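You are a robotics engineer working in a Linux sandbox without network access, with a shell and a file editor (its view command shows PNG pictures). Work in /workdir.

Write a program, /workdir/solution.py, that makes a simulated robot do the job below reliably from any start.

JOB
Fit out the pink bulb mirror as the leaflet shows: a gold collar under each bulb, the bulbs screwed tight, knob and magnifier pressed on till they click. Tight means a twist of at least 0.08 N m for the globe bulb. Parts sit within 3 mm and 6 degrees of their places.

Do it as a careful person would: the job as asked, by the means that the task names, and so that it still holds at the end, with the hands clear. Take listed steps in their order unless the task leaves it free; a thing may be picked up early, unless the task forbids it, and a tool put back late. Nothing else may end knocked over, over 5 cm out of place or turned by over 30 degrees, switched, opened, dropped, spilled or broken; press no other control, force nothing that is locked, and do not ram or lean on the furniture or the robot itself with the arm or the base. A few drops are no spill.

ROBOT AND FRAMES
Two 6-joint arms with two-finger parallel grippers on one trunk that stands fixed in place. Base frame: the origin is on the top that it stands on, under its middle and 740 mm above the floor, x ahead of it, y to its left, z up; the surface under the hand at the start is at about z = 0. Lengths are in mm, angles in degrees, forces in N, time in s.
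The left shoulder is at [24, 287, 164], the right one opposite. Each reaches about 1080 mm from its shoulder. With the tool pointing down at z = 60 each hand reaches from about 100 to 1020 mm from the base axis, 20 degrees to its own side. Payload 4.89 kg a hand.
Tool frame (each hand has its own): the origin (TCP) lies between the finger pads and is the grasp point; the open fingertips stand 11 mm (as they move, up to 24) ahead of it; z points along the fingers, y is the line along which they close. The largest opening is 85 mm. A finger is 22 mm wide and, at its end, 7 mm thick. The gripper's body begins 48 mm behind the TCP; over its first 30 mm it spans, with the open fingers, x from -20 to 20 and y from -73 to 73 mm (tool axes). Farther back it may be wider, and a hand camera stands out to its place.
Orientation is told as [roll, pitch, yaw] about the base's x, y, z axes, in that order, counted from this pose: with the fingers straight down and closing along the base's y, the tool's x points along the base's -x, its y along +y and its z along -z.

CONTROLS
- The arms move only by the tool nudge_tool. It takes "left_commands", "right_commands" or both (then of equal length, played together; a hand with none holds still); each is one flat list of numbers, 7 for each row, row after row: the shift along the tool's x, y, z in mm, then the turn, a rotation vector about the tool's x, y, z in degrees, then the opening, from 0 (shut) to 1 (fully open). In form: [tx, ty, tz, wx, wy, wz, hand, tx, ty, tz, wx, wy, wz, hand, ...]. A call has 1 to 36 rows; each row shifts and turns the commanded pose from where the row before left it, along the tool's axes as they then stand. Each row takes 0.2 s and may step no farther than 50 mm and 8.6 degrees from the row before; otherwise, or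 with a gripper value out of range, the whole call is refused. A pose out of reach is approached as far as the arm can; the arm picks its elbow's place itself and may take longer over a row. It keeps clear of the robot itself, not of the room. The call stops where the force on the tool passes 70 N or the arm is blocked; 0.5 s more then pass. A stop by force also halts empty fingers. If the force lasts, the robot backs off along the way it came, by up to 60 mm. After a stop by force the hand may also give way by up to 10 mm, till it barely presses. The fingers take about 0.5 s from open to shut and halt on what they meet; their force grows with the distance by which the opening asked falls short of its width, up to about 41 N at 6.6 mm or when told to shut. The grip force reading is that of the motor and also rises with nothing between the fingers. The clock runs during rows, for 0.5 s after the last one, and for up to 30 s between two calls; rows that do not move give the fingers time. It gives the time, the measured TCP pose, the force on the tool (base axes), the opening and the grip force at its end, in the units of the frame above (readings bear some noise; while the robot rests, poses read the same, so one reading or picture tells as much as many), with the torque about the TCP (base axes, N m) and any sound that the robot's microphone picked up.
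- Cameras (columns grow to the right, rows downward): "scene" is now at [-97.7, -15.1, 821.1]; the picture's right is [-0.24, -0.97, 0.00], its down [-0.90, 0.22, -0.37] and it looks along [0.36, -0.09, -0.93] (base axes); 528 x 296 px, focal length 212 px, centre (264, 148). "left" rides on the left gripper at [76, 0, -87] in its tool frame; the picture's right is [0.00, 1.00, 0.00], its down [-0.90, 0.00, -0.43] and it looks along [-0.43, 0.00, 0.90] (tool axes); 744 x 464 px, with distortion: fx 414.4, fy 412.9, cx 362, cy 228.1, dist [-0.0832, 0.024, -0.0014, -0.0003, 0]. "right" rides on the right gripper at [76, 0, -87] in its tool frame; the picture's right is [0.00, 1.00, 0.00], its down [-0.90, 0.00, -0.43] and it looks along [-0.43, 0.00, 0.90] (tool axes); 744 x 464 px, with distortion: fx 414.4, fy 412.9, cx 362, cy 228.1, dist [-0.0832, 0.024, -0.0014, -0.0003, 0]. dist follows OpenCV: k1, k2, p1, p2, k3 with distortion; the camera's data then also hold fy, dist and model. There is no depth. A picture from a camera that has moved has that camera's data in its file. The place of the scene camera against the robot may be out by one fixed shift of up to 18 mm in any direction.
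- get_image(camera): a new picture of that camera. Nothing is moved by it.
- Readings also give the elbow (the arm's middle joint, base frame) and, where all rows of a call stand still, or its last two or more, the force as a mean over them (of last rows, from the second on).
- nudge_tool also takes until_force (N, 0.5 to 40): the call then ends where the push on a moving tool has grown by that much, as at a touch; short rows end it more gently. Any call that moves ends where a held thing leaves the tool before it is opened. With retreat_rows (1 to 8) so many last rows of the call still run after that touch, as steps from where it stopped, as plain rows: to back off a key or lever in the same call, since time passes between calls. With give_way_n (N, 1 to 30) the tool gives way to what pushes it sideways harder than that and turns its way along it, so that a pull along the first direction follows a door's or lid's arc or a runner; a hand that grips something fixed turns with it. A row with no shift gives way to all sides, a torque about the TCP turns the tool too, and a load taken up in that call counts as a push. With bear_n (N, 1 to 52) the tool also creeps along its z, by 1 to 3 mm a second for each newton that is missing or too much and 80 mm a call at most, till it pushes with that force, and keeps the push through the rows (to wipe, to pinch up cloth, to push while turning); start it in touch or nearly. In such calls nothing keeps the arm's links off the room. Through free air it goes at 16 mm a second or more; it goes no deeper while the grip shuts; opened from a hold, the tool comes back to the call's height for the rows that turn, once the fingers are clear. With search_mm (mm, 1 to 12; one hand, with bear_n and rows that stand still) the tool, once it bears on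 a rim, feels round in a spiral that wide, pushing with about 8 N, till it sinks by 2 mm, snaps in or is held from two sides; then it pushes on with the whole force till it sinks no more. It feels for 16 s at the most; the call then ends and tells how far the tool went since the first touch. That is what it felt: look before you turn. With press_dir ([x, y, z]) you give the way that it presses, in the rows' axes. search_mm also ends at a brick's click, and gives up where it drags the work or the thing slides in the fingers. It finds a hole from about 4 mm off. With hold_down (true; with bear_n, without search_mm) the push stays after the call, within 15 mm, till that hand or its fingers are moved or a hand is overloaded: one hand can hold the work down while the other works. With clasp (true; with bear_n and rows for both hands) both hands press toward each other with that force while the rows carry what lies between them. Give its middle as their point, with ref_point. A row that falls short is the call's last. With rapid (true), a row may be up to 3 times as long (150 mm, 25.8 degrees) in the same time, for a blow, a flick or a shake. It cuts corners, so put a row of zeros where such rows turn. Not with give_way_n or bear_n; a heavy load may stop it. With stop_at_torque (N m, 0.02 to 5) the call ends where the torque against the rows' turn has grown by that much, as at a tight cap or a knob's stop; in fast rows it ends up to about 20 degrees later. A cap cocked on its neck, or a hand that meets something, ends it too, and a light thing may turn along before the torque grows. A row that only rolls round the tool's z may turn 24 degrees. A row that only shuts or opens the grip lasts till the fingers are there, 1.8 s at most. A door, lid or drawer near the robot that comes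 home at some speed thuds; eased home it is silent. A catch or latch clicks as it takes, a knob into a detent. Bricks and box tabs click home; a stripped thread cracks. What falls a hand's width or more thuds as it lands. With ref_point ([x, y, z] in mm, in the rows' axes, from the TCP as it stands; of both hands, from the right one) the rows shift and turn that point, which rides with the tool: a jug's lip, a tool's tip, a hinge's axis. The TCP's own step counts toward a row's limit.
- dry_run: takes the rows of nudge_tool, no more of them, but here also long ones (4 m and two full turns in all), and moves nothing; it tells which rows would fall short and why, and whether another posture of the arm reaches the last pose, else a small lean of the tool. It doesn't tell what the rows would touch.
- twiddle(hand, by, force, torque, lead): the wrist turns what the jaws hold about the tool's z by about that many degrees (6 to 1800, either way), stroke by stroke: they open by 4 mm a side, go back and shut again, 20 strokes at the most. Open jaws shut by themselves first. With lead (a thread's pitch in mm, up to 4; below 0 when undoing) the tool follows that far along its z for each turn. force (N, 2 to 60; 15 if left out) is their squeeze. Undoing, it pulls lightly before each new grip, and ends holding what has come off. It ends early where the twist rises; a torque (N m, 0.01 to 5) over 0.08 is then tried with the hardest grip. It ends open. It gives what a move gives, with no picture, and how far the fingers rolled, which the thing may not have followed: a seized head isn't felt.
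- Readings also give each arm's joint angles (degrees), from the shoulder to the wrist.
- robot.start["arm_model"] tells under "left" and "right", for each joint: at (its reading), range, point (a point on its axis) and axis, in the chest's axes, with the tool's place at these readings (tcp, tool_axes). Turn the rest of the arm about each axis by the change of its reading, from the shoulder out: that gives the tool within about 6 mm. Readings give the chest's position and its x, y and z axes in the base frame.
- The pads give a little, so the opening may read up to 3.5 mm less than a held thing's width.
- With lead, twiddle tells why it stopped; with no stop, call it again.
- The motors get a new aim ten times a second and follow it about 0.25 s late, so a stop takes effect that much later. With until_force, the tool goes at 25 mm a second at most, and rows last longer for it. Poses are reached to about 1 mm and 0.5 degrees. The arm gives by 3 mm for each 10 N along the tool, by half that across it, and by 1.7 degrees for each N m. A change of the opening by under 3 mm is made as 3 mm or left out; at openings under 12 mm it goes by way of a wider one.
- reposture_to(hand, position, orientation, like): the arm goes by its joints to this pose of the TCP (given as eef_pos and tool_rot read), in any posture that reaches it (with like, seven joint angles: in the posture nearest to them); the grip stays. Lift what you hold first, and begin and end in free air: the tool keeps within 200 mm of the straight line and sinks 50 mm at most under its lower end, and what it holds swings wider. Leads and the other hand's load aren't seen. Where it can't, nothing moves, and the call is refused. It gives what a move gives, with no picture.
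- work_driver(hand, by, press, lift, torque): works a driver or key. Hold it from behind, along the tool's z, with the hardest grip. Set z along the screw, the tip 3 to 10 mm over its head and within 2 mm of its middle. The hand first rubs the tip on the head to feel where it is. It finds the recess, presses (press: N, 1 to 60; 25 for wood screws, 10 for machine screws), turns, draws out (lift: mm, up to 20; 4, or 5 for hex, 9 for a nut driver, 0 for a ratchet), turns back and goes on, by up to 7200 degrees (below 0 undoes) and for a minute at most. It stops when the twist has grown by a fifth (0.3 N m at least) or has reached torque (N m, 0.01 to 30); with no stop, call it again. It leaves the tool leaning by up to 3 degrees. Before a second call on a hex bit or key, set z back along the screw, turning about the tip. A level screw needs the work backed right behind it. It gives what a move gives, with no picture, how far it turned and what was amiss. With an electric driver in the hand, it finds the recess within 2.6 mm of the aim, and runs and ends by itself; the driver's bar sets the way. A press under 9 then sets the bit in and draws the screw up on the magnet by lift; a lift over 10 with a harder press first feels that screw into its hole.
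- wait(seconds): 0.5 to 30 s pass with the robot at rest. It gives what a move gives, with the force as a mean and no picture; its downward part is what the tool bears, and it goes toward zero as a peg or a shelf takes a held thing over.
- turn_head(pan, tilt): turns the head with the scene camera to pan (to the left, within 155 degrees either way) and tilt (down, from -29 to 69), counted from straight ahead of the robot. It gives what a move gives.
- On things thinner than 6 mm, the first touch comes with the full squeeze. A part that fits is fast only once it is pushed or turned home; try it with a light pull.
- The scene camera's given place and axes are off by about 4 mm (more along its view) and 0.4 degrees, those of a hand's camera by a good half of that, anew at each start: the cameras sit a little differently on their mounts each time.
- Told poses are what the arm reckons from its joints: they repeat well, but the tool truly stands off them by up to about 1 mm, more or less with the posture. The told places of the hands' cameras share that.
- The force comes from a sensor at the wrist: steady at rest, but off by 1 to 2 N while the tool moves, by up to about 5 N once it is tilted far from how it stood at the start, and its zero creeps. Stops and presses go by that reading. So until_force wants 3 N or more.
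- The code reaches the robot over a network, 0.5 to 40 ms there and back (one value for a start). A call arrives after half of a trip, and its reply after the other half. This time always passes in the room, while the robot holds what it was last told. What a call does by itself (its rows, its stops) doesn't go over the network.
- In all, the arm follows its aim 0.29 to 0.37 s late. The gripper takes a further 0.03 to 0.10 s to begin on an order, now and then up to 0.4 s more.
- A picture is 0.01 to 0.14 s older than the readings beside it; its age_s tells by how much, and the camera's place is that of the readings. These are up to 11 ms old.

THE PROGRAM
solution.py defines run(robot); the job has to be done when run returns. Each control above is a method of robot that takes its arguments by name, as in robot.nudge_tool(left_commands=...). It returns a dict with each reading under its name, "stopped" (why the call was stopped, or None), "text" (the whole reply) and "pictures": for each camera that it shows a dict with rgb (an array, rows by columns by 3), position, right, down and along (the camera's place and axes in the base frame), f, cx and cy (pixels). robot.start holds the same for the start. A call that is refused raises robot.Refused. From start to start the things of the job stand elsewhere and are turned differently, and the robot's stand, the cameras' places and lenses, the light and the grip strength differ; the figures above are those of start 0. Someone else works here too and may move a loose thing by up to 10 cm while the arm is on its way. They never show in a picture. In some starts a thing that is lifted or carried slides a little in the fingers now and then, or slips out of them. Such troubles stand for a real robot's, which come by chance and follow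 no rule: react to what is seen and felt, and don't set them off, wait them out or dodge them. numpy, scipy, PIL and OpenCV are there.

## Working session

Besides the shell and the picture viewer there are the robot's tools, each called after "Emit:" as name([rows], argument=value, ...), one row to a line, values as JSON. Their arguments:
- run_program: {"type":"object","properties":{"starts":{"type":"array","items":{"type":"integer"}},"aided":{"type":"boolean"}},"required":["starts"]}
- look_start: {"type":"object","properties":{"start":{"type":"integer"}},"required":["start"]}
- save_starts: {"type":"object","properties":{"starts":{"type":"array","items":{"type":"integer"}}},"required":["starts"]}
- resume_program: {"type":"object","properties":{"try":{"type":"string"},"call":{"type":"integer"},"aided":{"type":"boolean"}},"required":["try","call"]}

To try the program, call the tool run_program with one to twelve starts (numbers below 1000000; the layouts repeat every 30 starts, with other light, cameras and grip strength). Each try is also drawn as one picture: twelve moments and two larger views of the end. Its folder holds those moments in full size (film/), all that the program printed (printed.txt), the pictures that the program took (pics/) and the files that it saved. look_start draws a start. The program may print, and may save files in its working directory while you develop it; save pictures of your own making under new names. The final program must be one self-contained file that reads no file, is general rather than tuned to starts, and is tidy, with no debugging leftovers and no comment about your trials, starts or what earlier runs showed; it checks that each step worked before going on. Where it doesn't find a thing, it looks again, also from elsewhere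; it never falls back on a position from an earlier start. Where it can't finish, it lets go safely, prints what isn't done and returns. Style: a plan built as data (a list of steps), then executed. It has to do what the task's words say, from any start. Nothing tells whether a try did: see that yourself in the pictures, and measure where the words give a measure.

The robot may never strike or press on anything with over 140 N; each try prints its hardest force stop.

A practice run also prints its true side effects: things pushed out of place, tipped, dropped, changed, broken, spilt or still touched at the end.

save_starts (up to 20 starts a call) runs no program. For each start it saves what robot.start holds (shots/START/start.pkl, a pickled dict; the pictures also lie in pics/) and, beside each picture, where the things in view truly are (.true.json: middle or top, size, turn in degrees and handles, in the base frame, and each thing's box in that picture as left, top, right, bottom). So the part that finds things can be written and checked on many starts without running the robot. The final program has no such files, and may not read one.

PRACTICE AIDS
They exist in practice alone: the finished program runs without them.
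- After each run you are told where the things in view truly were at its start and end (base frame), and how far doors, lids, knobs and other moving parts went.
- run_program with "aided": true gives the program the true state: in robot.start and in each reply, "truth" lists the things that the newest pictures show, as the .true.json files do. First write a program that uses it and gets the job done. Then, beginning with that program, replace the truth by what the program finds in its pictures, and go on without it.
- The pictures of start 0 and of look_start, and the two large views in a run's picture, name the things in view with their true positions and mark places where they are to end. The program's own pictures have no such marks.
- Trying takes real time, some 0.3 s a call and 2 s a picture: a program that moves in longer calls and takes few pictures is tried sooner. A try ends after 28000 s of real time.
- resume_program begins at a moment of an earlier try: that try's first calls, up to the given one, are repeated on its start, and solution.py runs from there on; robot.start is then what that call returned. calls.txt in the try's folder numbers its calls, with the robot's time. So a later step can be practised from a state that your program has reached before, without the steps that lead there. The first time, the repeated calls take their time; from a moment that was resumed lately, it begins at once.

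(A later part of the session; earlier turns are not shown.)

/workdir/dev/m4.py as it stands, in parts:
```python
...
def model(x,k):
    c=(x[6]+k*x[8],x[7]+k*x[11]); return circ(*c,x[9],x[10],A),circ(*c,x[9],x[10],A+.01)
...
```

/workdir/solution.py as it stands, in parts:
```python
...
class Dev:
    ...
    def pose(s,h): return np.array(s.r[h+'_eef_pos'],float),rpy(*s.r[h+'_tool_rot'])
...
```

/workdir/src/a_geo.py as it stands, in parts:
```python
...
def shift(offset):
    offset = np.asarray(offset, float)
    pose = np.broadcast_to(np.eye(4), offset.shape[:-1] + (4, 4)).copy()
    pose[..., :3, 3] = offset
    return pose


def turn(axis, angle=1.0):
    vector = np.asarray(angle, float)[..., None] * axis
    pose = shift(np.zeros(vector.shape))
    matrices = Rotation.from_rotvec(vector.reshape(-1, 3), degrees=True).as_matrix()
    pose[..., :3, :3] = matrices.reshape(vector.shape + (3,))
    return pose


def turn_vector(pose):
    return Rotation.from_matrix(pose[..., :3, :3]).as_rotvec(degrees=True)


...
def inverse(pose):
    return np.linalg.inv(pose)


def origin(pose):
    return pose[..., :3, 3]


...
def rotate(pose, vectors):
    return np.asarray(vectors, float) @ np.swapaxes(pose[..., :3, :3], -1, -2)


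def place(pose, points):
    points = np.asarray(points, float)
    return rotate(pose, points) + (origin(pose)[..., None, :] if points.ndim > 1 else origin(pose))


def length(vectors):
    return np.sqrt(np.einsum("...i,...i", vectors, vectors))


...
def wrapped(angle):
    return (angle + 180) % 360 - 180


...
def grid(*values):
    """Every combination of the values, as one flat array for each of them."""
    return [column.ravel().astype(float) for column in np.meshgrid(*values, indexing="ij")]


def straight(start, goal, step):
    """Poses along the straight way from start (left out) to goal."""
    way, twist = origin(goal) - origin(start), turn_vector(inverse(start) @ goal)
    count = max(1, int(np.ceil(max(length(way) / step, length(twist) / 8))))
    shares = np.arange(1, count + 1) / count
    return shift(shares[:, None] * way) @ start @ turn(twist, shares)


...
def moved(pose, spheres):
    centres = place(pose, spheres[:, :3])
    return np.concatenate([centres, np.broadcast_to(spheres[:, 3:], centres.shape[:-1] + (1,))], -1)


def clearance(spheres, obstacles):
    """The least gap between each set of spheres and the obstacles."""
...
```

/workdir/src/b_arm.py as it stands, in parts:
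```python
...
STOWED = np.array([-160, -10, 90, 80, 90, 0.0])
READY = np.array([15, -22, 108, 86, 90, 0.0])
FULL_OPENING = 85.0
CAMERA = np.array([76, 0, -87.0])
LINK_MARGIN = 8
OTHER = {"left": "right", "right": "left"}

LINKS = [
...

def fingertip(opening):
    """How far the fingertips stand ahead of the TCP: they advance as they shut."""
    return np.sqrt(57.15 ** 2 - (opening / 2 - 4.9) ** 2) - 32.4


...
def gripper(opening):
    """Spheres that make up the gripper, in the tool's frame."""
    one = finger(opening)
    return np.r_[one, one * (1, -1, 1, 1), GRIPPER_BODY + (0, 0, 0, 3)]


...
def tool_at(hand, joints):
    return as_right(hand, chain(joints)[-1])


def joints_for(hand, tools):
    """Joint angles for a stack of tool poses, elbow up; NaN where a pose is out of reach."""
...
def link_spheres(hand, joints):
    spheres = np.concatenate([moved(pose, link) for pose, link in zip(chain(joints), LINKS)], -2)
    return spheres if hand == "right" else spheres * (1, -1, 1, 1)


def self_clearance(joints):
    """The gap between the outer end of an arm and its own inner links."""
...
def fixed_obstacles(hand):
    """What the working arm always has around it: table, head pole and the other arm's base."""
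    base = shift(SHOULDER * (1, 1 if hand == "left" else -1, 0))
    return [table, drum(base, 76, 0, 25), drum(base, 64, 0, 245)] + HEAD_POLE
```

View /workdir/view/a.png

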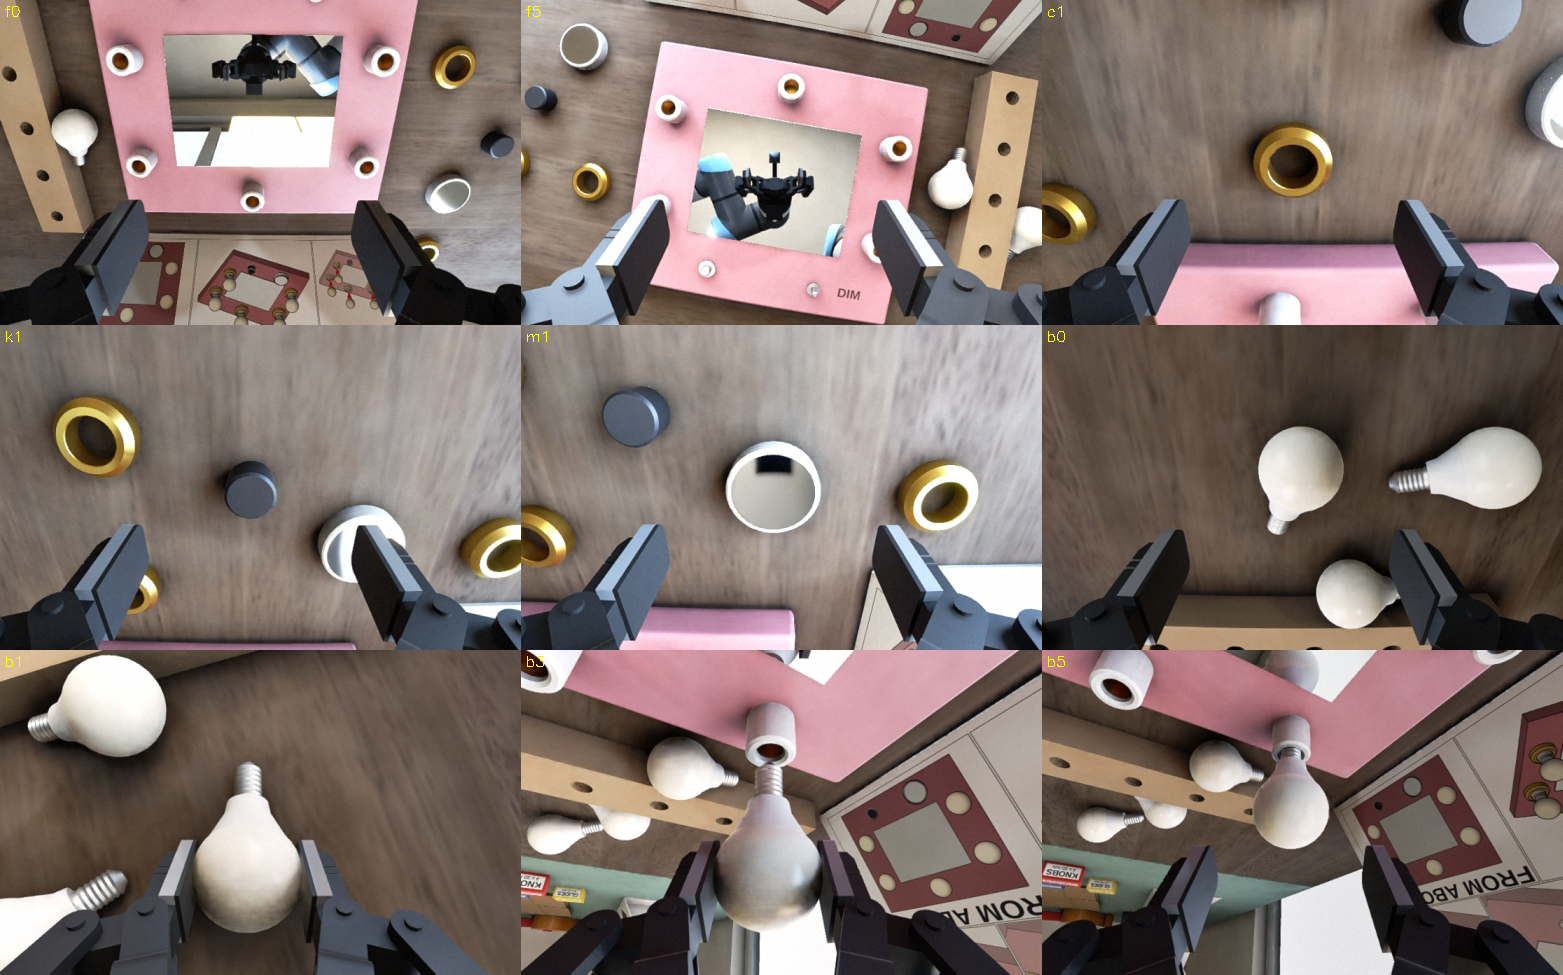

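```bash
cd /workdir; cat > src/c_view.py <<'E'
# ------------------------------------------------------------------------------------------------
# Pictures
# ------------------------------------------------------------------------------------------------

class View:
    """One picture of a hand camera, with the tool's pose and opening at that moment."""

    def __init__(self, picture, tool, opening, mount):
        self.tool, self.opening = tool, opening
        self.rgb = cv2.GaussianBlur(picture["rgb"].astype(np.float32), (0, 0), 0.8)
        self.focus = np.array([picture["f"], picture["fy"]])
        self.centre = np.array([picture["cx"], picture["cy"]])
        self.distortion = np.asarray(picture["dist"], float)
        self.told = shift(picture["position"])
        self.told[:3, :3] = Rotation.from_matrix(np.c_[picture["right"], picture["down"], picture["along"]]).as_matrix()
        self.remount(mount)

    def remount(self, mount):
        """Allow for how the camera truly sits against its told place."""
        self.camera = self.told @ mount
        self.eye = origin(self.camera)

E
cat > src/d_rig.py <<'E'
# ------------------------------------------------------------------------------------------------
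# Moving an arm
# ------------------------------------------------------------------------------------------------

ROW_STEP, ROW_TURN, ROWS_A_CALL = 45, 8, 34
TRAVEL_FLOOR = 70
TRAVEL_MARGIN = 12
SELF_MARGIN = 12
JOINT_EFFORT = np.array([1.5, 1.5, 1.5, 1, 1, 0.7])
NOTHING = np.zeros((0, 4))


class Trouble(Exception):
    """A step did not go as planned; the message tells what was seen or felt."""


class Arm:
    """One arm with its gripper and camera."""

    def __init__(self, robot, hand):
        self.robot, self.hand = robot, hand
        self.readings = robot.start
        self.asked = FULL_OPENING
        self.load = NOTHING
        self.mount = np.eye(4)

    def read(self, name):
        return self.readings[f"{self.hand}_{name}"]

    @property
    def tool(self):
        roll, pitch, yaw = self.read("tool_rot")
        return shift(self.read("eef_pos")) @ turn(Z, yaw) @ turn(Y, pitch) @ turn(X, roll) @ DOWN

    @property
    def joints(self):
        return np.delete(self.read("joint angles"), 2)

    @property
    def opening(self):
        return float(np.clip(self.read("opening"), 0, FULL_OPENING))

    def look(self):
        picture = self.robot.get_image(camera=self.hand)["pictures"][self.hand]
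        return View(picture, self.tool, self.opening, self.mount)

    def commands(self, way, rest=0):
        """The rows that lead through these poses and then stand still for so many more."""
        poses = np.concatenate([[self.tool], way, np.repeat(way[-1:], rest, 0)])
        steps = inverse(poses[:-1]) @ poses[1:]
        rows = np.c_[origin(steps), turn_vector(steps), np.full(len(steps), self.asked / FULL_OPENING)]
        return {f"{self.hand}_commands": rows.round(4).ravel().tolist()}

    def send(self, way, rest=0, **options):
        """One call; gives why it was stopped, if it was."""
        self.readings = self.robot.nudge_tool(**self.commands(way, rest), **options)
        return self.readings["stopped"]

    def grip(self, opening):
        self.asked = float(opening)
        self.send(self.tool[None], rest=1)

    def follow(self, way):
        """Go through free air, and make sure of having arrived."""
        for first in range(0, len(way), ROWS_A_CALL):
            leg = way[first:first + ROWS_A_CALL]
            stopped = self.send(leg, rest=1)
            miss = length(origin(self.tool) - origin(leg[-1]))
            if stopped or miss > 12 or length(turn_vector(inverse(self.tool) @ leg[-1])) > 3:
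                raise Trouble(f"the {self.hand} hand ended {miss:.0f} mm off its way ({stopped or 'no stop'})")

    def move(self, goal):
        self.follow(straight(self.tool, goal, ROW_STEP))

    def settle(self, goal):
        """Go straight to a pose and trim what is left."""
        self.move(goal)
        for _ in range(2):
            if length(origin(goal) - origin(self.tool)) > 0.7:
                self.move(goal)

    def feel(self, goal, force):
        """Go straight and slowly toward a pose; gives why that ended early, if it did."""
        return self.send(straight(self.tool, goal, ROW_STEP), rest=1, until_force=force)

    def room(self, tools, obstacles, opening=None, load=None):
        """The hand's gap to the obstacles at each pose; minus infinity where the arm can't take it."""
        joints = joints_for(self.hand, tools)
        gaps = np.full(len(tools), -np.inf)
        able = np.flatnonzero(~np.isnan(joints[:, 0]))
        if len(able):
            able = able[(self_clearance(joints[able]) > SELF_MARGIN)
                        & (clearance(link_spheres(self.hand, joints[able])[:, len(LINKS[0]):], obstacles) > LINK_MARGIN)]
        if len(able):
            spheres = np.r_[gripper(self.opening if opening is None else opening), self.load if load is None else load]
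            gaps[able] = clearance(moved(tools[able], spheres), obstacles)
        return gaps

    def effort(self, tools):
        """How far the joints have to go to each pose."""
        way = length((joints_for(self.hand, tools) - self.joints) * JOINT_EFFORT)
        return np.nan_to_num(way, nan=np.inf)

    def raised(self, pose, floor):
        """The pose, lifted so that nothing of the hand or its load is below the floor."""
        lowest = clearance(moved(pose, np.r_[gripper(self.opening), self.load]), [table])
        return shift(max(0, floor - lowest) * Z) @ pose

    def swing(self, start, goal):
        """Poses along the joints' straight way from start (left out) to goal."""
        count = 1
        while True:
            tools = tool_at(self.hand, np.linspace(start, goal, count + 1))
            steps = inverse(tools[:-1]) @ tools[1:]
            excess = max(length(origin(steps)).max() / ROW_STEP, length(turn_vector(steps)).max() / ROW_TURN,
                         np.abs(goal - start).max() / count / 12)
            if excess <= 1:
                return tools[1:]
            count = max(count + 1, int(count * excess))

    def route(self, goal, obstacles):
        """A clear way to the goal, or None: straight up, across by the joints, and straight down."""
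        lifts = [(floor, via) for via in ([], [READY]) for floor in TRAVEL_FLOOR + np.array([0, 55, 130, 230])]
        for floor, via in lifts:
            over_start, over_goal = self.raised(self.tool, floor), self.raised(goal, floor)
            up, down = straight(self.tool, over_start, ROW_STEP), straight(over_goal, goal, ROW_STEP)
            first, last = joints_for(self.hand, np.array([over_start, over_goal]))
            if np.isnan([first, last]).any():
                continue
            stations = [first, *via, last]
            across = np.concatenate([self.swing(*pair) for pair in zip(stations, stations[1:])])
            ground = box(np.eye(4), (-2000, -2000, -100), (2000, 2000, TRAVEL_FLOOR - 2 * TRAVEL_MARGIN))
            if (self.room(across, obstacles + [ground]).min() > TRAVEL_MARGIN
                    and self.room(np.r_[up, down], obstacles).min() > 0):
                way = np.r_[up, across, down]
                distinct = np.abs(np.diff(np.r_[[self.tool], way], axis=0)).max((1, 2)) > 1e-3
                distinct[-1] = True
                return way[distinct]
        return None

    def travel(self, goals, obstacles, costs=0):
        """Go to the cheapest goal that has a clear way; gives its index."""
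        costs = self.effort(goals) + costs + np.where(self.room(goals, obstacles) > 0, 0, np.inf)
        for index in np.argsort(costs)[:12]:
            way = self.route(goals[index], obstacles) if np.isfinite(costs[index]) else None
            if way is not None:
                self.follow(way)
                return index
        raise Trouble(f"the {self.hand} hand finds no clear way")

E
cat > build.sh <<'E'
#!/bin/bash
# ./build.sh [-o out] [extra files]: concatenate src/* (+ extras) into solution.py
cd /workdir
out=solution.py
if [ "$1" = "-o" ]; then out=$2; shift 2; fi
python3 - "$out" src/*.py "$@" <<'P'
import sys
open(sys.argv[1],'w').write("\n\n\n".join(open(f).read().strip("\n") for f in sys.argv[2:])+"\n")
P
python3 -m py_compile $out && wc -l $out
E
chmod +x build.sh
cat > dev/t_dry.py <<'E'
def run(robot):
    import pickle, time
    arms={h:Arm(robot,h) for h in('left','right')}
    for a in arms.values():
        a.move(shift((0,0,420-origin(a.tool)[2]))@a.tool)
    a=arms['left']; b=arms['right']
    for s,g in ((b.joints,STOWED),):
        b.follow(b.swing(s,g))
    a.readings=b.readings
    print(b.joints)
    a.follow(a.swing(a.joints,READY))
    rng=np.random.default_rng(0)
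    obst=fixed_obstacles('left')
    out=[]; t0=time.time()
    while len(out)<260:
        r=rng.uniform(120,420); az=rng.uniform(-110,40)
        p=np.array([60+r*np.cos(np.radians(az)),420+r*np.sin(np.radians(az)),rng.choice([24,60,130,250])])
        T=shift(p)@turn(Z,rng.uniform(-180,180))@turn(Y,rng.choice([0,0,0,25,-25,36,-36]))@DOWN
        q=joints_for('left',T[None])
        if np.isnan(q).any(): continue
        sc=self_clearance(q)[0]
        if not -25<sc<60: continue
        tools=tool_at('left',np.linspace(a.joints,q[0],21))[1:]
        qq=np.linspace(a.joints,q[0],21)[1:]
        scs=self_clearance(qq)
        ob=np.minimum(clearance(link_spheres('left',qq)[:,len(LINKS[0]):],obst),clearance(moved(tools,gripper(85)),obst[1:]))
        try:
            rr=robot.dry_run(**a.commands(tools))
        except robot.Refused as e:
            print('refused',e); continue
        out.append((q[0],scs,ob,rr['text']))
    print(time.time()-t0)
    pickle.dump(out,open('dry.pkl','wb'))
E
./build.sh dev/t_dry.py
```

```text
486 solution.py
```

Emit:
run_program(starts=[0], aided=true)

```text
start 0: the program ran to its end; ended at 20 s after 264 calls; force stops 0; side effects: none; picture: runs/010_start0/film.png
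truly, at the start (base frame, mm): mirror frame middle [280.0, -25.0, 26.0], turned -90.0 degrees; bulb collar middle [247.0, 295.0, 7.0], turned -74.0 degrees; bulb collar middle [133.0, 314.0, 7.0], turned 39.0 degrees; bulb collar middle [497.0, 220.0, 7.0], turned 104.0 degrees; bulb collar middle [87.0, 147.0, 7.0], turned -29.0 degrees; bulb collar middle [243.0, 187.0, 7.0], turned -36.0 degrees; globe bulb middle [87.0, -187.0, 17.0], turned 41.0 degrees; globe bulb middle [267.0, -320.0, 17.0], turned -162.0 degrees; globe bulb middle [324.0, -225.0, 17.0], turned -35.0 degrees; globe bulb middle [322.0, -399.0, 17.0], turned 40.0 degrees; dimmer knob middle [330.0, 266.0, 10.0], turned 37.0 degrees; round magnifier middle [399.0, 226.0, 7.0], turned -79.0 degrees; mirror leaflet middle [562.0, -48.0, 133.0], turned -90.0 degrees; bulb rack middle [305.0, -270.0, 15.0], turned -90.0 degrees; grommet cover middle [367.0, 425.0, 7.0], turned -90.0 degrees
truly, at the end (base frame, mm): mirror frame middle [280.0, -25.0, 26.0], turned -90.0 degrees; bulb collar middle [247.0, 295.0, 7.0], turned -74.0 degrees; bulb collar middle [133.0, 314.0, 7.0], turned 39.0 degrees; bulb collar middle [497.0, 220.0, 7.0], turned 104.0 degrees; bulb collar middle [87.0, 147.0, 7.0], turned -29.0 degrees; bulb collar middle [243.0, 187.0, 7.0], turned -36.0 degrees; globe bulb middle [227.0, -411.0, 17.0], turned -13.0 degrees; globe bulb middle [87.0, -187.0, 17.0], turned 41.0 degrees; globe bulb middle [267.0, -320.0, 17.0], turned -162.0 degrees; globe bulb middle [324.0, -225.0, 17.0], turned -35.0 degrees; globe bulb middle [322.0, -399.0, 17.0], turned 40.0 degrees; dimmer knob middle [330.0, 266.0, 10.0], turned 37.0 degrees; round magnifier middle [399.0, 226.0,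 7.0], turned -79.0 degrees; grommet cover middle [367.0, 425.0, 7.0], turned -90.0 degrees; mirror leaflet middle [562.0, -48.0, 133.0], turned -90.0 degrees; cable grommet middle [387.0, 505.0, 10.0], turned -90.0 degrees
[-160.1  -10.1   90.2   80.2   89.9    0. ]
25.20403480529785
```

```bash
cd /workdir; cat > /tmp/p.py <<'E'
import pickle,re,numpy as np
np.set_printoptions(precision=0,suppress=True,linewidth=200)
d=pickle.load(open('runs/010_start0/dry.pkl','rb'))
ok=[];bad=[]
for q,sc,ob,t in d:
    m=re.search(r'row (\d+): ([^;]*);',t)
    if m: 
        i=int(m.group(1))-1; bad.append((sc[i],ob[i],sc[i-1],i,q,m.group(2)))
    else: ok.append((sc.min(),ob.min(),q))
print(len(ok),len(bad))
for b in sorted(bad,key=lambda b:-min(b[0],b[1]))[:40]: print('%.0f %.0f %.0f'%b[:3],*b[3:])
print()
for b in sorted(ok,key=lambda b:b[0])[:25]: print('%.0f %.0f'%b[:2],*b[2:])
E
python3 /tmp/p.py
```

```text
175 85
33 104 44 19 [ 52. -50. 150.  99.  90. -77.] the arm would meet the robot's body
30 98 46 19 [-78. -42. 159. 117.  90. -68.] the arm would meet the robot's body
29 104 40 19 [  60.  -52.  150.   98.   90. -101.] the arm would meet the robot's body
28 104 45 19 [  1. -20. 159. 139.  90. 101.] the arm would meet the robot's body
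28 104 39 16 [  29.  -54.  161.  106.   90. -105.] the arm would meet the robot's body
28 104 37 19 [ 18. -44. 159. 115.  90. -80.] the arm would meet the robot's body
27 104 39 19 [-15. -53. 150.  97.  90.  58.] the arm would meet the robot's body
26 104 35 15 [  27.  -41.  157.   94.   77. -150.] the arm would meet the robot's body
26 104 44 19 [ -7. -59. 159. 121.  77. 149.] the arm would meet the robot's body
26 41 35 18 [-63. -49. 160. 111.  90. -69.] the arm would meet the robot's body
25 38 34 19 [ -54.  -46.  160.  114.   90. -109.] the arm would meet the robot's body
25 36 37 19 [-38. -46. 160. 113.  90. 160.] the arm would meet the robot's body
25 95 35 16 [-33. -61. 151.  90.  90.  95.] the arm would meet the robot's body
24 104 41 19 [-48. -21. 160. 138.  90. -96.] the arm would meet the robot's body
24 104 33 17 [-26. -49. 154.  96. 125. -74.] the arm would meet the robot's body
23 54 30 18 [ -68.  -48.  150.   91.   68. -118.] the arm would meet the robot's body
23 63 32 19 [-50. -40. 147.  90. 109. -49.] the arm would meet the robot's body
23 104 32 17 [-90. -31. 155.  92.  72.  26.] the arm would meet the robot's body
23 104 41 19 [-11. -68. 160. 114.  79. 154.] the arm would meet the robot's body
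23 47 41 19 [  46.  -36.  160.  121.   65. -100.] the arm would meet the robot's body
22 103 39 19 [-72.  -9. 160. 153.  65.  94.] the arm would meet the robot's body
22 104 37 19 [ 24.   9. 161. 205.  82. 169.] the arm would meet the robot's body
22 104 35 15 [-16. -65. 151.  86.  90. 104.] the arm would meet the robot's body
21 90 37 19 [-33. -16. 158. 116. 116. 138.] the arm would meet the robot's body
21 90 38 19 [-69. -16. 161. 125.  59.  56.] the arm would meet the robot's body
21 104 34 16 [ -7. -58. 161. 103.  90.  73.] the arm would meet the robot's body
20 104 38 19 [ -6. -23. 160. 138.  90. -14.] the arm would meet the robot's body
20 33 37 19 [ 66.   4. 161. 192. 115.  39.] the arm would meet the robot's body
20 84 36 19 [ 49.   5. 161. 187. 104.  32.] the arm would meet the robot's body
20 104 29 16 [ -26.  -62.  151.   89.   90. -115.] the arm would meet the robot's body
19 64 36 19 [ 58. -24. 161. 137.  90.  47.] the arm would meet the robot's body
19 103 35 19 [   8.    4.  161.  185.  105. -144.] the arm would meet the robot's body
19 74 28 19 [-44. -37. 157. 105.  70.  51.] the arm would meet the robot's body
18 104 27 19 [ 46. -38. 144.  82.  98. -18.] the arm would meet the robot's body
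18 104 35 19 [-47. -24. 161. 137.  90.  28.] the arm would meet the robot's body
52 17 63 18 [-79. -57. 133.  75.  90. 103.] the arm would meet the robot's body
17 81 35 19 [ 70. -24. 161. 137.  90. 111.] the arm would meet the robot's body
17 104 28 16 [ 15. -62. 151.  89.  90. 118.] the arm would meet the robot's body
17 62 23 19 [-32. -44. 148.  90. 111. 124.] the arm would meet the robot's body
17 104 32 18 [ 16. -22. 151.  92.  91.  -1.] the arm would meet the robot's body

12 90 [ 67. -21. 156. 112. 100. -21.]
14 104 [-43. -21. 150.  95.  80.  15.]
18 90 [-24. -11. 152. 105.  96.  -9.]
18 104 [ 58. -33. 146.  87. 116. 138.]
21 104 [-90. -37. 144.  83.  81.  19.]
21 103 [-39. -27. 159. 110. 102. 153.]
22 103 [-72. -24. 158. 113.  77.  30.]
22 103 [  7. -27. 159. 109. 101. 155.]
22 13 [-53. -50. 150. 100.  90.   2.]
22 104 [ 14. -28. 152. 102.  79.  24.]
23 75 [ 51. -10. 151. 105.  85.   7.]
24 104 [ 32. -21. 151.  98. 108. -27.]
25 104 [-98. -40. 128.  54.  80.  14.]
25 22 [ -42.  -47.  129.   60.   78. -152.]
26 104 [ -40.  -23.  159.  170.  104. -160.]
27 79 [-88. -47. 129.  58.  96. -13.]
27 104 [ -64.  -34.  156.  106.   70. -130.]
27 104 [ 43. -53. 150.  97.  90.  39.]
27 104 [ 41. -46. 156. 109. 126. -89.]
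28 104 [ 55. -35. 143.  83.  96. -12.]
28 104 [-76. -23. 149. 102.  90.  -0.]
28 104 [  1. -38. 127.  54.  96.  -8.]
29 90 [  21.    9.  159.  180.  124. -110.]
29 104 [  39.  -22.  159.  142.  115. -102.]
29 104 [ 24. -37. 145.  89. 106. 142.]
```

```bash
cd /workdir; python3 - <<'E'
s=open('src/d_rig.py').read()
s=s.replace("SELF_MARGIN = 12","SELF_MARGIN = 34")
old=s[s.index("    def travel("):]
new='''    def allowed(self, way):
        """Whether the robot itself would go this way to its end."""
        stations = way[np.unique(np.linspace(0, len(way) - 1, ROWS_A_CALL).round().astype(int))]
        return f"{self.hand} hand would fall short" not in self.robot.dry_run(**self.commands(stations))

    def travel(self, goals, obstacles, costs=0, onward=None):
        """Go to the cheapest goal that has a clear way, and from which its onward pose is in reach."""
        costs = self.effort(goals) + costs + np.where(self.room(goals, obstacles) > 0, 0, np.inf)
        for index in np.argsort(costs)[:20]:
            way = self.route(goals[index], obstacles) if np.isfinite(costs[index]) else None
            if way is not None and self.allowed(way if onward is None else np.r_[way, [onward[index]]]):
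                self.follow(way)
                return index
        raise Unreachable(f"the {self.hand} hand finds no clear way")

    def look_at(self, spot, distance, obstacles, yaw=None):
        """Take a picture of a spot, as nearly from above (and as nearly at that yaw) as can be."""
        yaws, slants = grid(np.arange(-180, 180, 15), (0, 13, 26, 40))
        tools = shift(spot) @ upright(yaws, CAMERA_LEAN - slants) @ shift(-CAMERA - distance * CAMERA_SIGHT)
        costs = 4 * slants + (0 if yaw is None else 10 * np.abs(wrapped(yaws - yaw)))
        self.travel(tools, obstacles, costs)
        return self.look()
'''
s=s.replace(old,new)
s=s.replace('''class Arm:''','''class Unreachable(Trouble):
    """The arm has no way to where it is needed."""


class Arm:''')
open('src/d_rig.py','w').write(s)
s=open('src/b_arm.py').read()
s=s.replace("CAMERA = np.array([76, 0, -87.0])\n","CAMERA = np.array([76, 0, -87.0])\nCAMERA_LEAN = 25.3\nCAMERA_SIGHT = rotate(turn(Y, -CAMERA_LEAN), Z)\n")
s=s.replace('''def fingertip(''','''def upright(yaw, pitch=0.0):
    """The tool pointing down, pitched and then turned about the vertical."""
    return turn(Z, yaw) @ turn(Y, pitch) @ DOWN


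def fingertip(''')
open('src/b_arm.py','w').write(s)
E
cat > dev/t_data.py <<'E'
def run(robot):
    import pickle, time
    t0=time.time()
    data=[]; truth={}
    get=robot.get_image
    tag=['']
    arms={h:Arm(robot,h) for h in('left','right')}
    def look(self):
        r=robot.get_image(camera=self.hand); p=dict(r['pictures'][self.hand])
        v=View(p,self.tool,self.opening,self.mount)
        p['rgb']=cv2.imencode('.png',p['rgb'])[1]
        data.append(dict(tag=tag[0],hand=self.hand,tool=self.tool,opening=self.opening,picture=p,truth=r['truth'],joints=self.joints))
        note(r['truth'])
        return v
    def note(ts):
        for t in ts:
            truth[(t['name'],round(t['centre'][0]/8),round(t['centre'][1]/8))]=t
    Arm.look=look
    note(robot.start['truth'])
    one=lambda n:[t for t in truth.values() if t['name']==n][0]
    for a in arms.values():
        a.move(shift((0,0,400-origin(a.tool)[2]))@a.tool)
    lf=one('mirror leaflet'); L=shift([*lf['centre'][:2],0])@turn(Z,lf['yaw']+90)@shift((-96.5,0,0))
    def leaflet(L): return box(L@turn(Y,28.6),(0,-212,0),(150,212,303))
    def world(h,known=True):
        return fixed_obstacles(h)+[box(np.eye(4),(660,-2000,-100),(900,2000,2000)),box(np.eye(4),(450,460,0),(700,900,270)),
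              leaflet(L) if known else box(np.eye(4),(440,-400,0),(760,400,270))]
    def use(h):
        o=arms[OTHER[h]]; a=arms[h]
        if np.abs(o.joints-STOWED).max()>5:
            o.travel(tool_at(o.hand,READY)[None],world(o.hand))
            o.follow(o.swing(o.joints,STOWED))
        if np.abs(a.joints-STOWED).max()<5:
            a.follow(a.swing(a.joints,READY))
        return a
    done=set()
    def inspect(a):
        for k,t in list(truth.items()):
            if t['name'] not in('bulb collar','globe bulb','dimmer knob','round magnifier') or any(k[0]==d[0] and abs(k[1]-d[1])+abs(k[2]-d[2])<3 for d in done): continue
            c=np.array(t['centre']); s=1 if a.hand=='left' else -1
            if np.hypot(c[0]-60,c[1]-s*420)<290 or (a.hand=='right' and c[1]>0 and np.hypot(c[0]-60,c[1]-420)>=290): continue
            yaws=np.arange(-180,180,15.)
            try:
                tag[0]='part:'+t['name']+':%d:%d'%tuple(c[:2])
                i=a.travel(shift(c+(0,0,140))@upright(yaws),world(a.hand)); a.look()
                a.travel(shift(c+(0,0,90))@upright(yaws),world(a.hand),10*np.abs(np.abs(wrapped(yaws-yaws[i]))-75)); a.look()
                done.add(k)
            except Unreachable as e: print(tag[0],e)
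    try:
        for h in('right','left'):
            a=use(h); s=1 if h=='left' else -1
            for i,spot in enumerate([(300,0,0),(440,s*320,0),(260,-s*300,0),(90,-s*200,0)]):
                tag[0]='survey%d'%i
                a.look_at(np.array(spot,float),450,world(h,False))
            f=np.array(one('mirror frame')['centre'])
            for yaw in(-150,-60,30,120):
                tag[0]='frame'
                a.look_at(f,330,world(h),yaw)
            inspect(a)
            print(h,a.readings['clock'],time.time()-t0)
    finally:
        pickle.dump(dict(data=data,truth=list(truth.values())),open('data.pkl','wb'))
E
./build.sh dev/t_data.py
```

```text
539 solution.py
```

Emit:
run_program(starts=[0,5,11,13], aided=true)

```text
start 0: the program ran to its end; ended at 172 s after 130 calls; force stops 0; side effects: none; picture: runs/011_start0/film.png
truly, at the start (base frame, mm): mirror frame middle [280.0, -25.0, 26.0], turned -90.0 degrees; bulb collar middle [247.0, 295.0, 7.0], turned -74.0 degrees; bulb collar middle [133.0, 314.0, 7.0], turned 39.0 degrees; bulb collar middle [497.0, 220.0, 7.0], turned 104.0 degrees; bulb collar middle [87.0, 147.0, 7.0], turned -29.0 degrees; bulb collar middle [243.0, 187.0, 7.0], turned -36.0 degrees; globe bulb middle [87.0, -187.0, 17.0], turned 41.0 degrees; globe bulb middle [267.0, -320.0, 17.0], turned -162.0 degrees; globe bulb middle [324.0, -225.0, 17.0], turned -35.0 degrees; globe bulb middle [322.0, -399.0, 17.0], turned 40.0 degrees; dimmer knob middle [330.0, 266.0, 10.0], turned 37.0 degrees; round magnifier middle [399.0, 226.0, 7.0], turned -79.0 degrees; mirror leaflet middle [562.0, -48.0, 133.0], turned -90.0 degrees; bulb rack middle [305.0, -270.0, 15.0], turned -90.0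 degrees; grommet cover middle [367.0, 425.0, 7.0], turned -90.0 degrees
truly, at the end (base frame, mm): mirror frame middle [280.0, -25.0, 26.0], turned -90.0 degrees; bulb collar middle [247.0, 295.0, 7.0], turned -74.0 degrees; bulb collar middle [133.0, 314.0, 7.0], turned 39.0 degrees; globe bulb middle [227.0, -411.0, 17.0], turned -13.0 degrees; globe bulb middle [87.0, -187.0, 17.0], turned 41.0 degrees; globe bulb middle [267.0, -320.0, 17.0], turned -162.0 degrees; globe bulb middle [324.0, -225.0, 17.0], turned -35.0 degrees; globe bulb middle [322.0, -399.0, 17.0], turned 40.0 degrees; bulb rack middle [305.0, -270.0, 15.0], turned -90.0 degrees; knob box middle [135.0, -755.0, 18.0], turned -4.0 degrees; dowel box middle [0.0, -750.0, 18.0], turned 5.0 degrees
right 73.6 29.494571208953857
left 171.8 72.66066718101501

start 5: the program crashed; ended at 3 s after 2 calls; force stops 0; side effects: none; picture: runs/011_start5/film.png
truly, at the start (base frame, mm): mirror frame middle [250.0, -93.0, 26.0], turned 104.0 degrees; bulb collar middle [167.0, 148.0, 7.0], turned 28.0 degrees; bulb collar middle [404.0, 259.0, 7.0], turned -88.0 degrees; bulb collar middle [195.0, 253.0, 7.0], turned -143.0 degrees; bulb collar middle [457.0, 187.0, 7.0], turned 146.0 degrees; bulb collar middle [467.0, 98.0, 7.0], turned -111.0 degrees; globe bulb middle [276.0, -385.0, 17.0], turned -38.0 degrees; globe bulb middle [436.0, -386.0, 18.0], turned 33.0 degrees; globe bulb middle [463.0, -141.0, 17.0], turned -88.0 degrees; globe bulb middle [328.0, -481.0, 17.0], turned -43.0 degrees; dimmer knob middle [306.0, 165.0, 10.0], turned 110.0 degrees; round magnifier middle [541.0, 269.0, 7.0], turned -10.0 degrees; mirror leaflet middle [624.0, -80.0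, 133.0], turned -92.0 degrees; bulb rack middle [355.0, -320.0, 15.0], turned -90.0 degrees; grommet cover middle [417.0, 375.0, 7.0], turned -90.0 degrees; cable grommet middle [437.0, 455.0, 10.0], turned -90.0 degrees
truly, at the end (base frame, mm): mirror frame middle [250.0, -93.0, 26.0], turned 104.0 degrees; bulb collar middle [167.0, 148.0, 7.0], turned 28.0 degrees; bulb collar middle [404.0, 259.0, 7.0], turned -88.0 degrees; bulb collar middle [195.0, 253.0, 7.0], turned -143.0 degrees; bulb collar middle [457.0, 187.0, 7.0], turned 146.0 degrees; bulb collar middle [467.0, 98.0, 7.0], turned -111.0 degrees; globe bulb middle [276.0, -385.0, 17.0], turned -38.0 degrees; globe bulb middle [436.0, -386.0, 18.0], turned 33.0 degrees; globe bulb middle [463.0, -141.0, 17.0], turned -88.0 degrees; globe bulb middle [328.0, -481.0, 17.0], turned -43.0 degrees; dimmer knob middle [306.0, 165.0, 10.0], turned 110.0 degrees; round magnifier middle [541.0, 269.0, 7.0], turned -10.0 degrees; mirror leaflet middle [624.0, -80.0, 133.0], turned -92.0 degrees; bulb rack middle [355.0, -320.0, 15.0], turned -90.0 degrees
Traceback (most recent call last):
  File "solution.py", line 528, in run
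    a=use(h); s=1 if h=='left' else -1
  File "solution.py", line 508, in use
    o.travel(tool_at(o.hand,READY)[None],world(o.hand))
    ~~~~~~~~^^^^^^^^^^^^^^^^^^^^^^^^^^^^^^^^^^^^^^^^^^^
  File "solution.py", line 467, in travel
    raise Unreachable(f"the {self.hand} hand finds no clear way")
<run_path>.Unreachable: the left hand finds no clear way

start 11: the program ran to its end; ended at 174 s after 130 calls; force stops 0; side effects: none; picture: runs/011_start11/film.png
truly, at the start (base frame, mm): mirror frame middle [364.0, 38.0, 26.0], turned -95.0 degrees; bulb collar middle [45.0, 232.0, 7.0], turned 18.0 degrees; bulb collar middle [380.0, 255.0, 7.0], turned 98.0 degrees; bulb collar middle [141.0, 140.0, 7.0], turned -73.0 degrees; bulb collar middle [431.0, 362.0, 7.0], turned -100.0 degrees; bulb collar middle [302.0, 292.0, 7.0], turned -5.0 degrees; globe bulb middle [304.0, -173.0, 46.0], turned -67.0 degrees; globe bulb middle [422.0, -342.0, 17.0], turned -100.0 degrees; globe bulb middle [207.0, -304.0, 17.0], turned 62.0 degrees; globe bulb middle [385.0, -212.0, 46.0], turned -92.0 degrees; globe bulb middle [521.0, -288.0, 17.0], turned -73.0 degrees; dimmer knob middle [331.0, 368.0, 10.0], turned 19.0 degrees; round magnifier middle [568.0, 297.0, 7.0], turned -114.0 degrees; bulb rack middle [327.0, -211.0, 15.0], turned -92.0 degrees; mirror leaflet middle [624.0, 25.0, 133.0], turned -90.0 degrees; grommet cover middle [417.0, 475.0, 7.0], turned -90.0 degrees
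truly, at the end (base frame, mm): mirror frame middle [364.0, 38.0, 26.0], turned -95.0 degrees; bulb collar middle [45.0, 232.0, 7.0], turned 18.0 degrees; bulb collar middle [380.0, 255.0, 7.0], turned 98.0 degrees; bulb collar middle [141.0, 140.0, 7.0], turned -73.0 degrees; bulb collar middle [431.0, 362.0, 7.0], turned -100.0 degrees; bulb collar middle [302.0, 292.0, 7.0], turned -5.0 degrees; globe bulb middle [304.0, -173.0, 46.0], turned -67.0 degrees; globe bulb middle [422.0, -342.0, 17.0], turned -100.0 degrees; globe bulb middle [207.0, -304.0, 17.0], turned 62.0 degrees; globe bulb middle [385.0, -212.0, 46.0], turned -92.0 degrees; globe bulb middle [521.0, -288.0, 17.0], turned -73.0 degrees; dimmer knob middle [331.0, 368.0, 10.0], turned 19.0 degrees; round magnifier middle [568.0, 297.0, 7.0], turned -114.0 degrees; grommet cover middle [417.0, 475.0, 7.0], turned -90.0 degrees; mirror leaflet middle [624.0, 25.0, 133.0], turned -90.0 degrees; cable grommet middle [437.0, 555.0, 10.0], turned -90.0 degrees
right 90.6 37.5309522151947
left 173.9 71.2721643447876

start 13: the program crashed; ended at 3 s after 2 calls; force stops 0; side effects: none; picture: runs/011_start13/film.png
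truly, at the start (base frame, mm): mirror frame middle [335.0, -33.0, 26.0], turned -88.0 degrees; bulb collar middle [339.0, 193.0, 7.0], turned 147.0 degrees; bulb collar middle [431.0, 173.0, 7.0], turned 13.0 degrees; bulb collar middle [334.0, 284.0, 7.0], turned 57.0 degrees; bulb collar middle [212.0, 299.0, 7.0], turned -114.0 degrees; bulb collar middle [121.0, 65.0, 7.0], turned -114.0 degrees; globe bulb middle [301.0, -335.0, 18.0], turned -20.0 degrees; globe bulb middle [337.0, -212.0, 30.0], turned 46.0 degrees; globe bulb middle [482.0, -344.0, 17.0], turned -31.0 degrees; globe bulb middle [68.0, -148.0, 17.0], turned -4.0 degrees; globe bulb middle [379.0, -398.0, 17.0], turned -36.0 degrees; dimmer knob middle [631.0, 269.0, 10.0], turned -137.0 degrees; round magnifier middle [525.0, 383.0, 7.0], turned 82.0 degrees; mirror leaflet middle [625.0, -15.0, 133.0], turned -92.0 degrees; grommet cover middle [417.0, 425.0, 7.0], turned -90.0 degrees; bulb rack middle [355.0, -270.0, 15.0], turned -90.0 degrees
truly, at the end (base frame, mm): mirror frame middle [335.0, -33.0, 26.0], turned -88.0 degrees; bulb collar middle [339.0, 193.0, 7.0], turned 147.0 degrees; bulb collar middle [431.0, 173.0, 7.0], turned 13.0 degrees; bulb collar middle [334.0, 284.0, 7.0], turned 57.0 degrees; bulb collar middle [212.0, 299.0, 7.0], turned -114.0 degrees; bulb collar middle [121.0, 65.0, 7.0], turned -114.0 degrees; globe bulb middle [301.0, -335.0, 18.0], turned -20.0 degrees; globe bulb middle [337.0, -212.0, 30.0], turned 46.0 degrees; globe bulb middle [482.0, -344.0, 17.0], turned -31.0 degrees; globe bulb middle [68.0, -148.0, 17.0], turned -4.0 degrees; globe bulb middle [379.0, -398.0, 17.0], turned -36.0 degrees; dimmer knob middle [631.0, 269.0, 10.0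], turned -137.0 degrees; round magnifier middle [525.0, 383.0, 7.0], turned 82.0 degrees; mirror leaflet middle [625.0, -15.0, 133.0], turned -92.0 degrees; bulb rack middle [355.0, -270.0, 15.0], turned -90.0 degrees
Traceback (most recent call last):
  File "solution.py", line 528, in run
    a=use(h); s=1 if h=='left' else -1
  File "solution.py", line 508, in use
    o.travel(tool_at(o.hand,READY)[None],world(o.hand))
    ~~~~~~~~^^^^^^^^^^^^^^^^^^^^^^^^^^^^^^^^^^^^^^^^^^^
  File "solution.py", line 467, in travel
    raise Unreachable(f"the {self.hand} hand finds no clear way")
<run_path>.Unreachable: the left hand finds no clear way
```

```bash
cd /workdir; sed -i 's/box(np.eye(4),(660,-2000,-100),(900,2000,2000))/box(L,(200,-2000,-100),(900,2000,2000))/; s/        a.move(shift((0,0,400-origin(a.tool)\[2\]))@a.tool)/        a.move(shift((0,0,400-origin(a.tool)[2]))@a.tool); a.follow(a.swing(a.joints,STOWED if a.hand=="left" else READY))/' dev/t_data.py; grep -n "400-origin" dev/t_data.py; ./build.sh dev/t_data.py
```

```text
22:        a.move(shift((0,0,400-origin(a.tool)[2]))@a.tool); a.follow(a.swing(a.joints,STOWED if a.hand=="left" else READY))
539 solution.py
```

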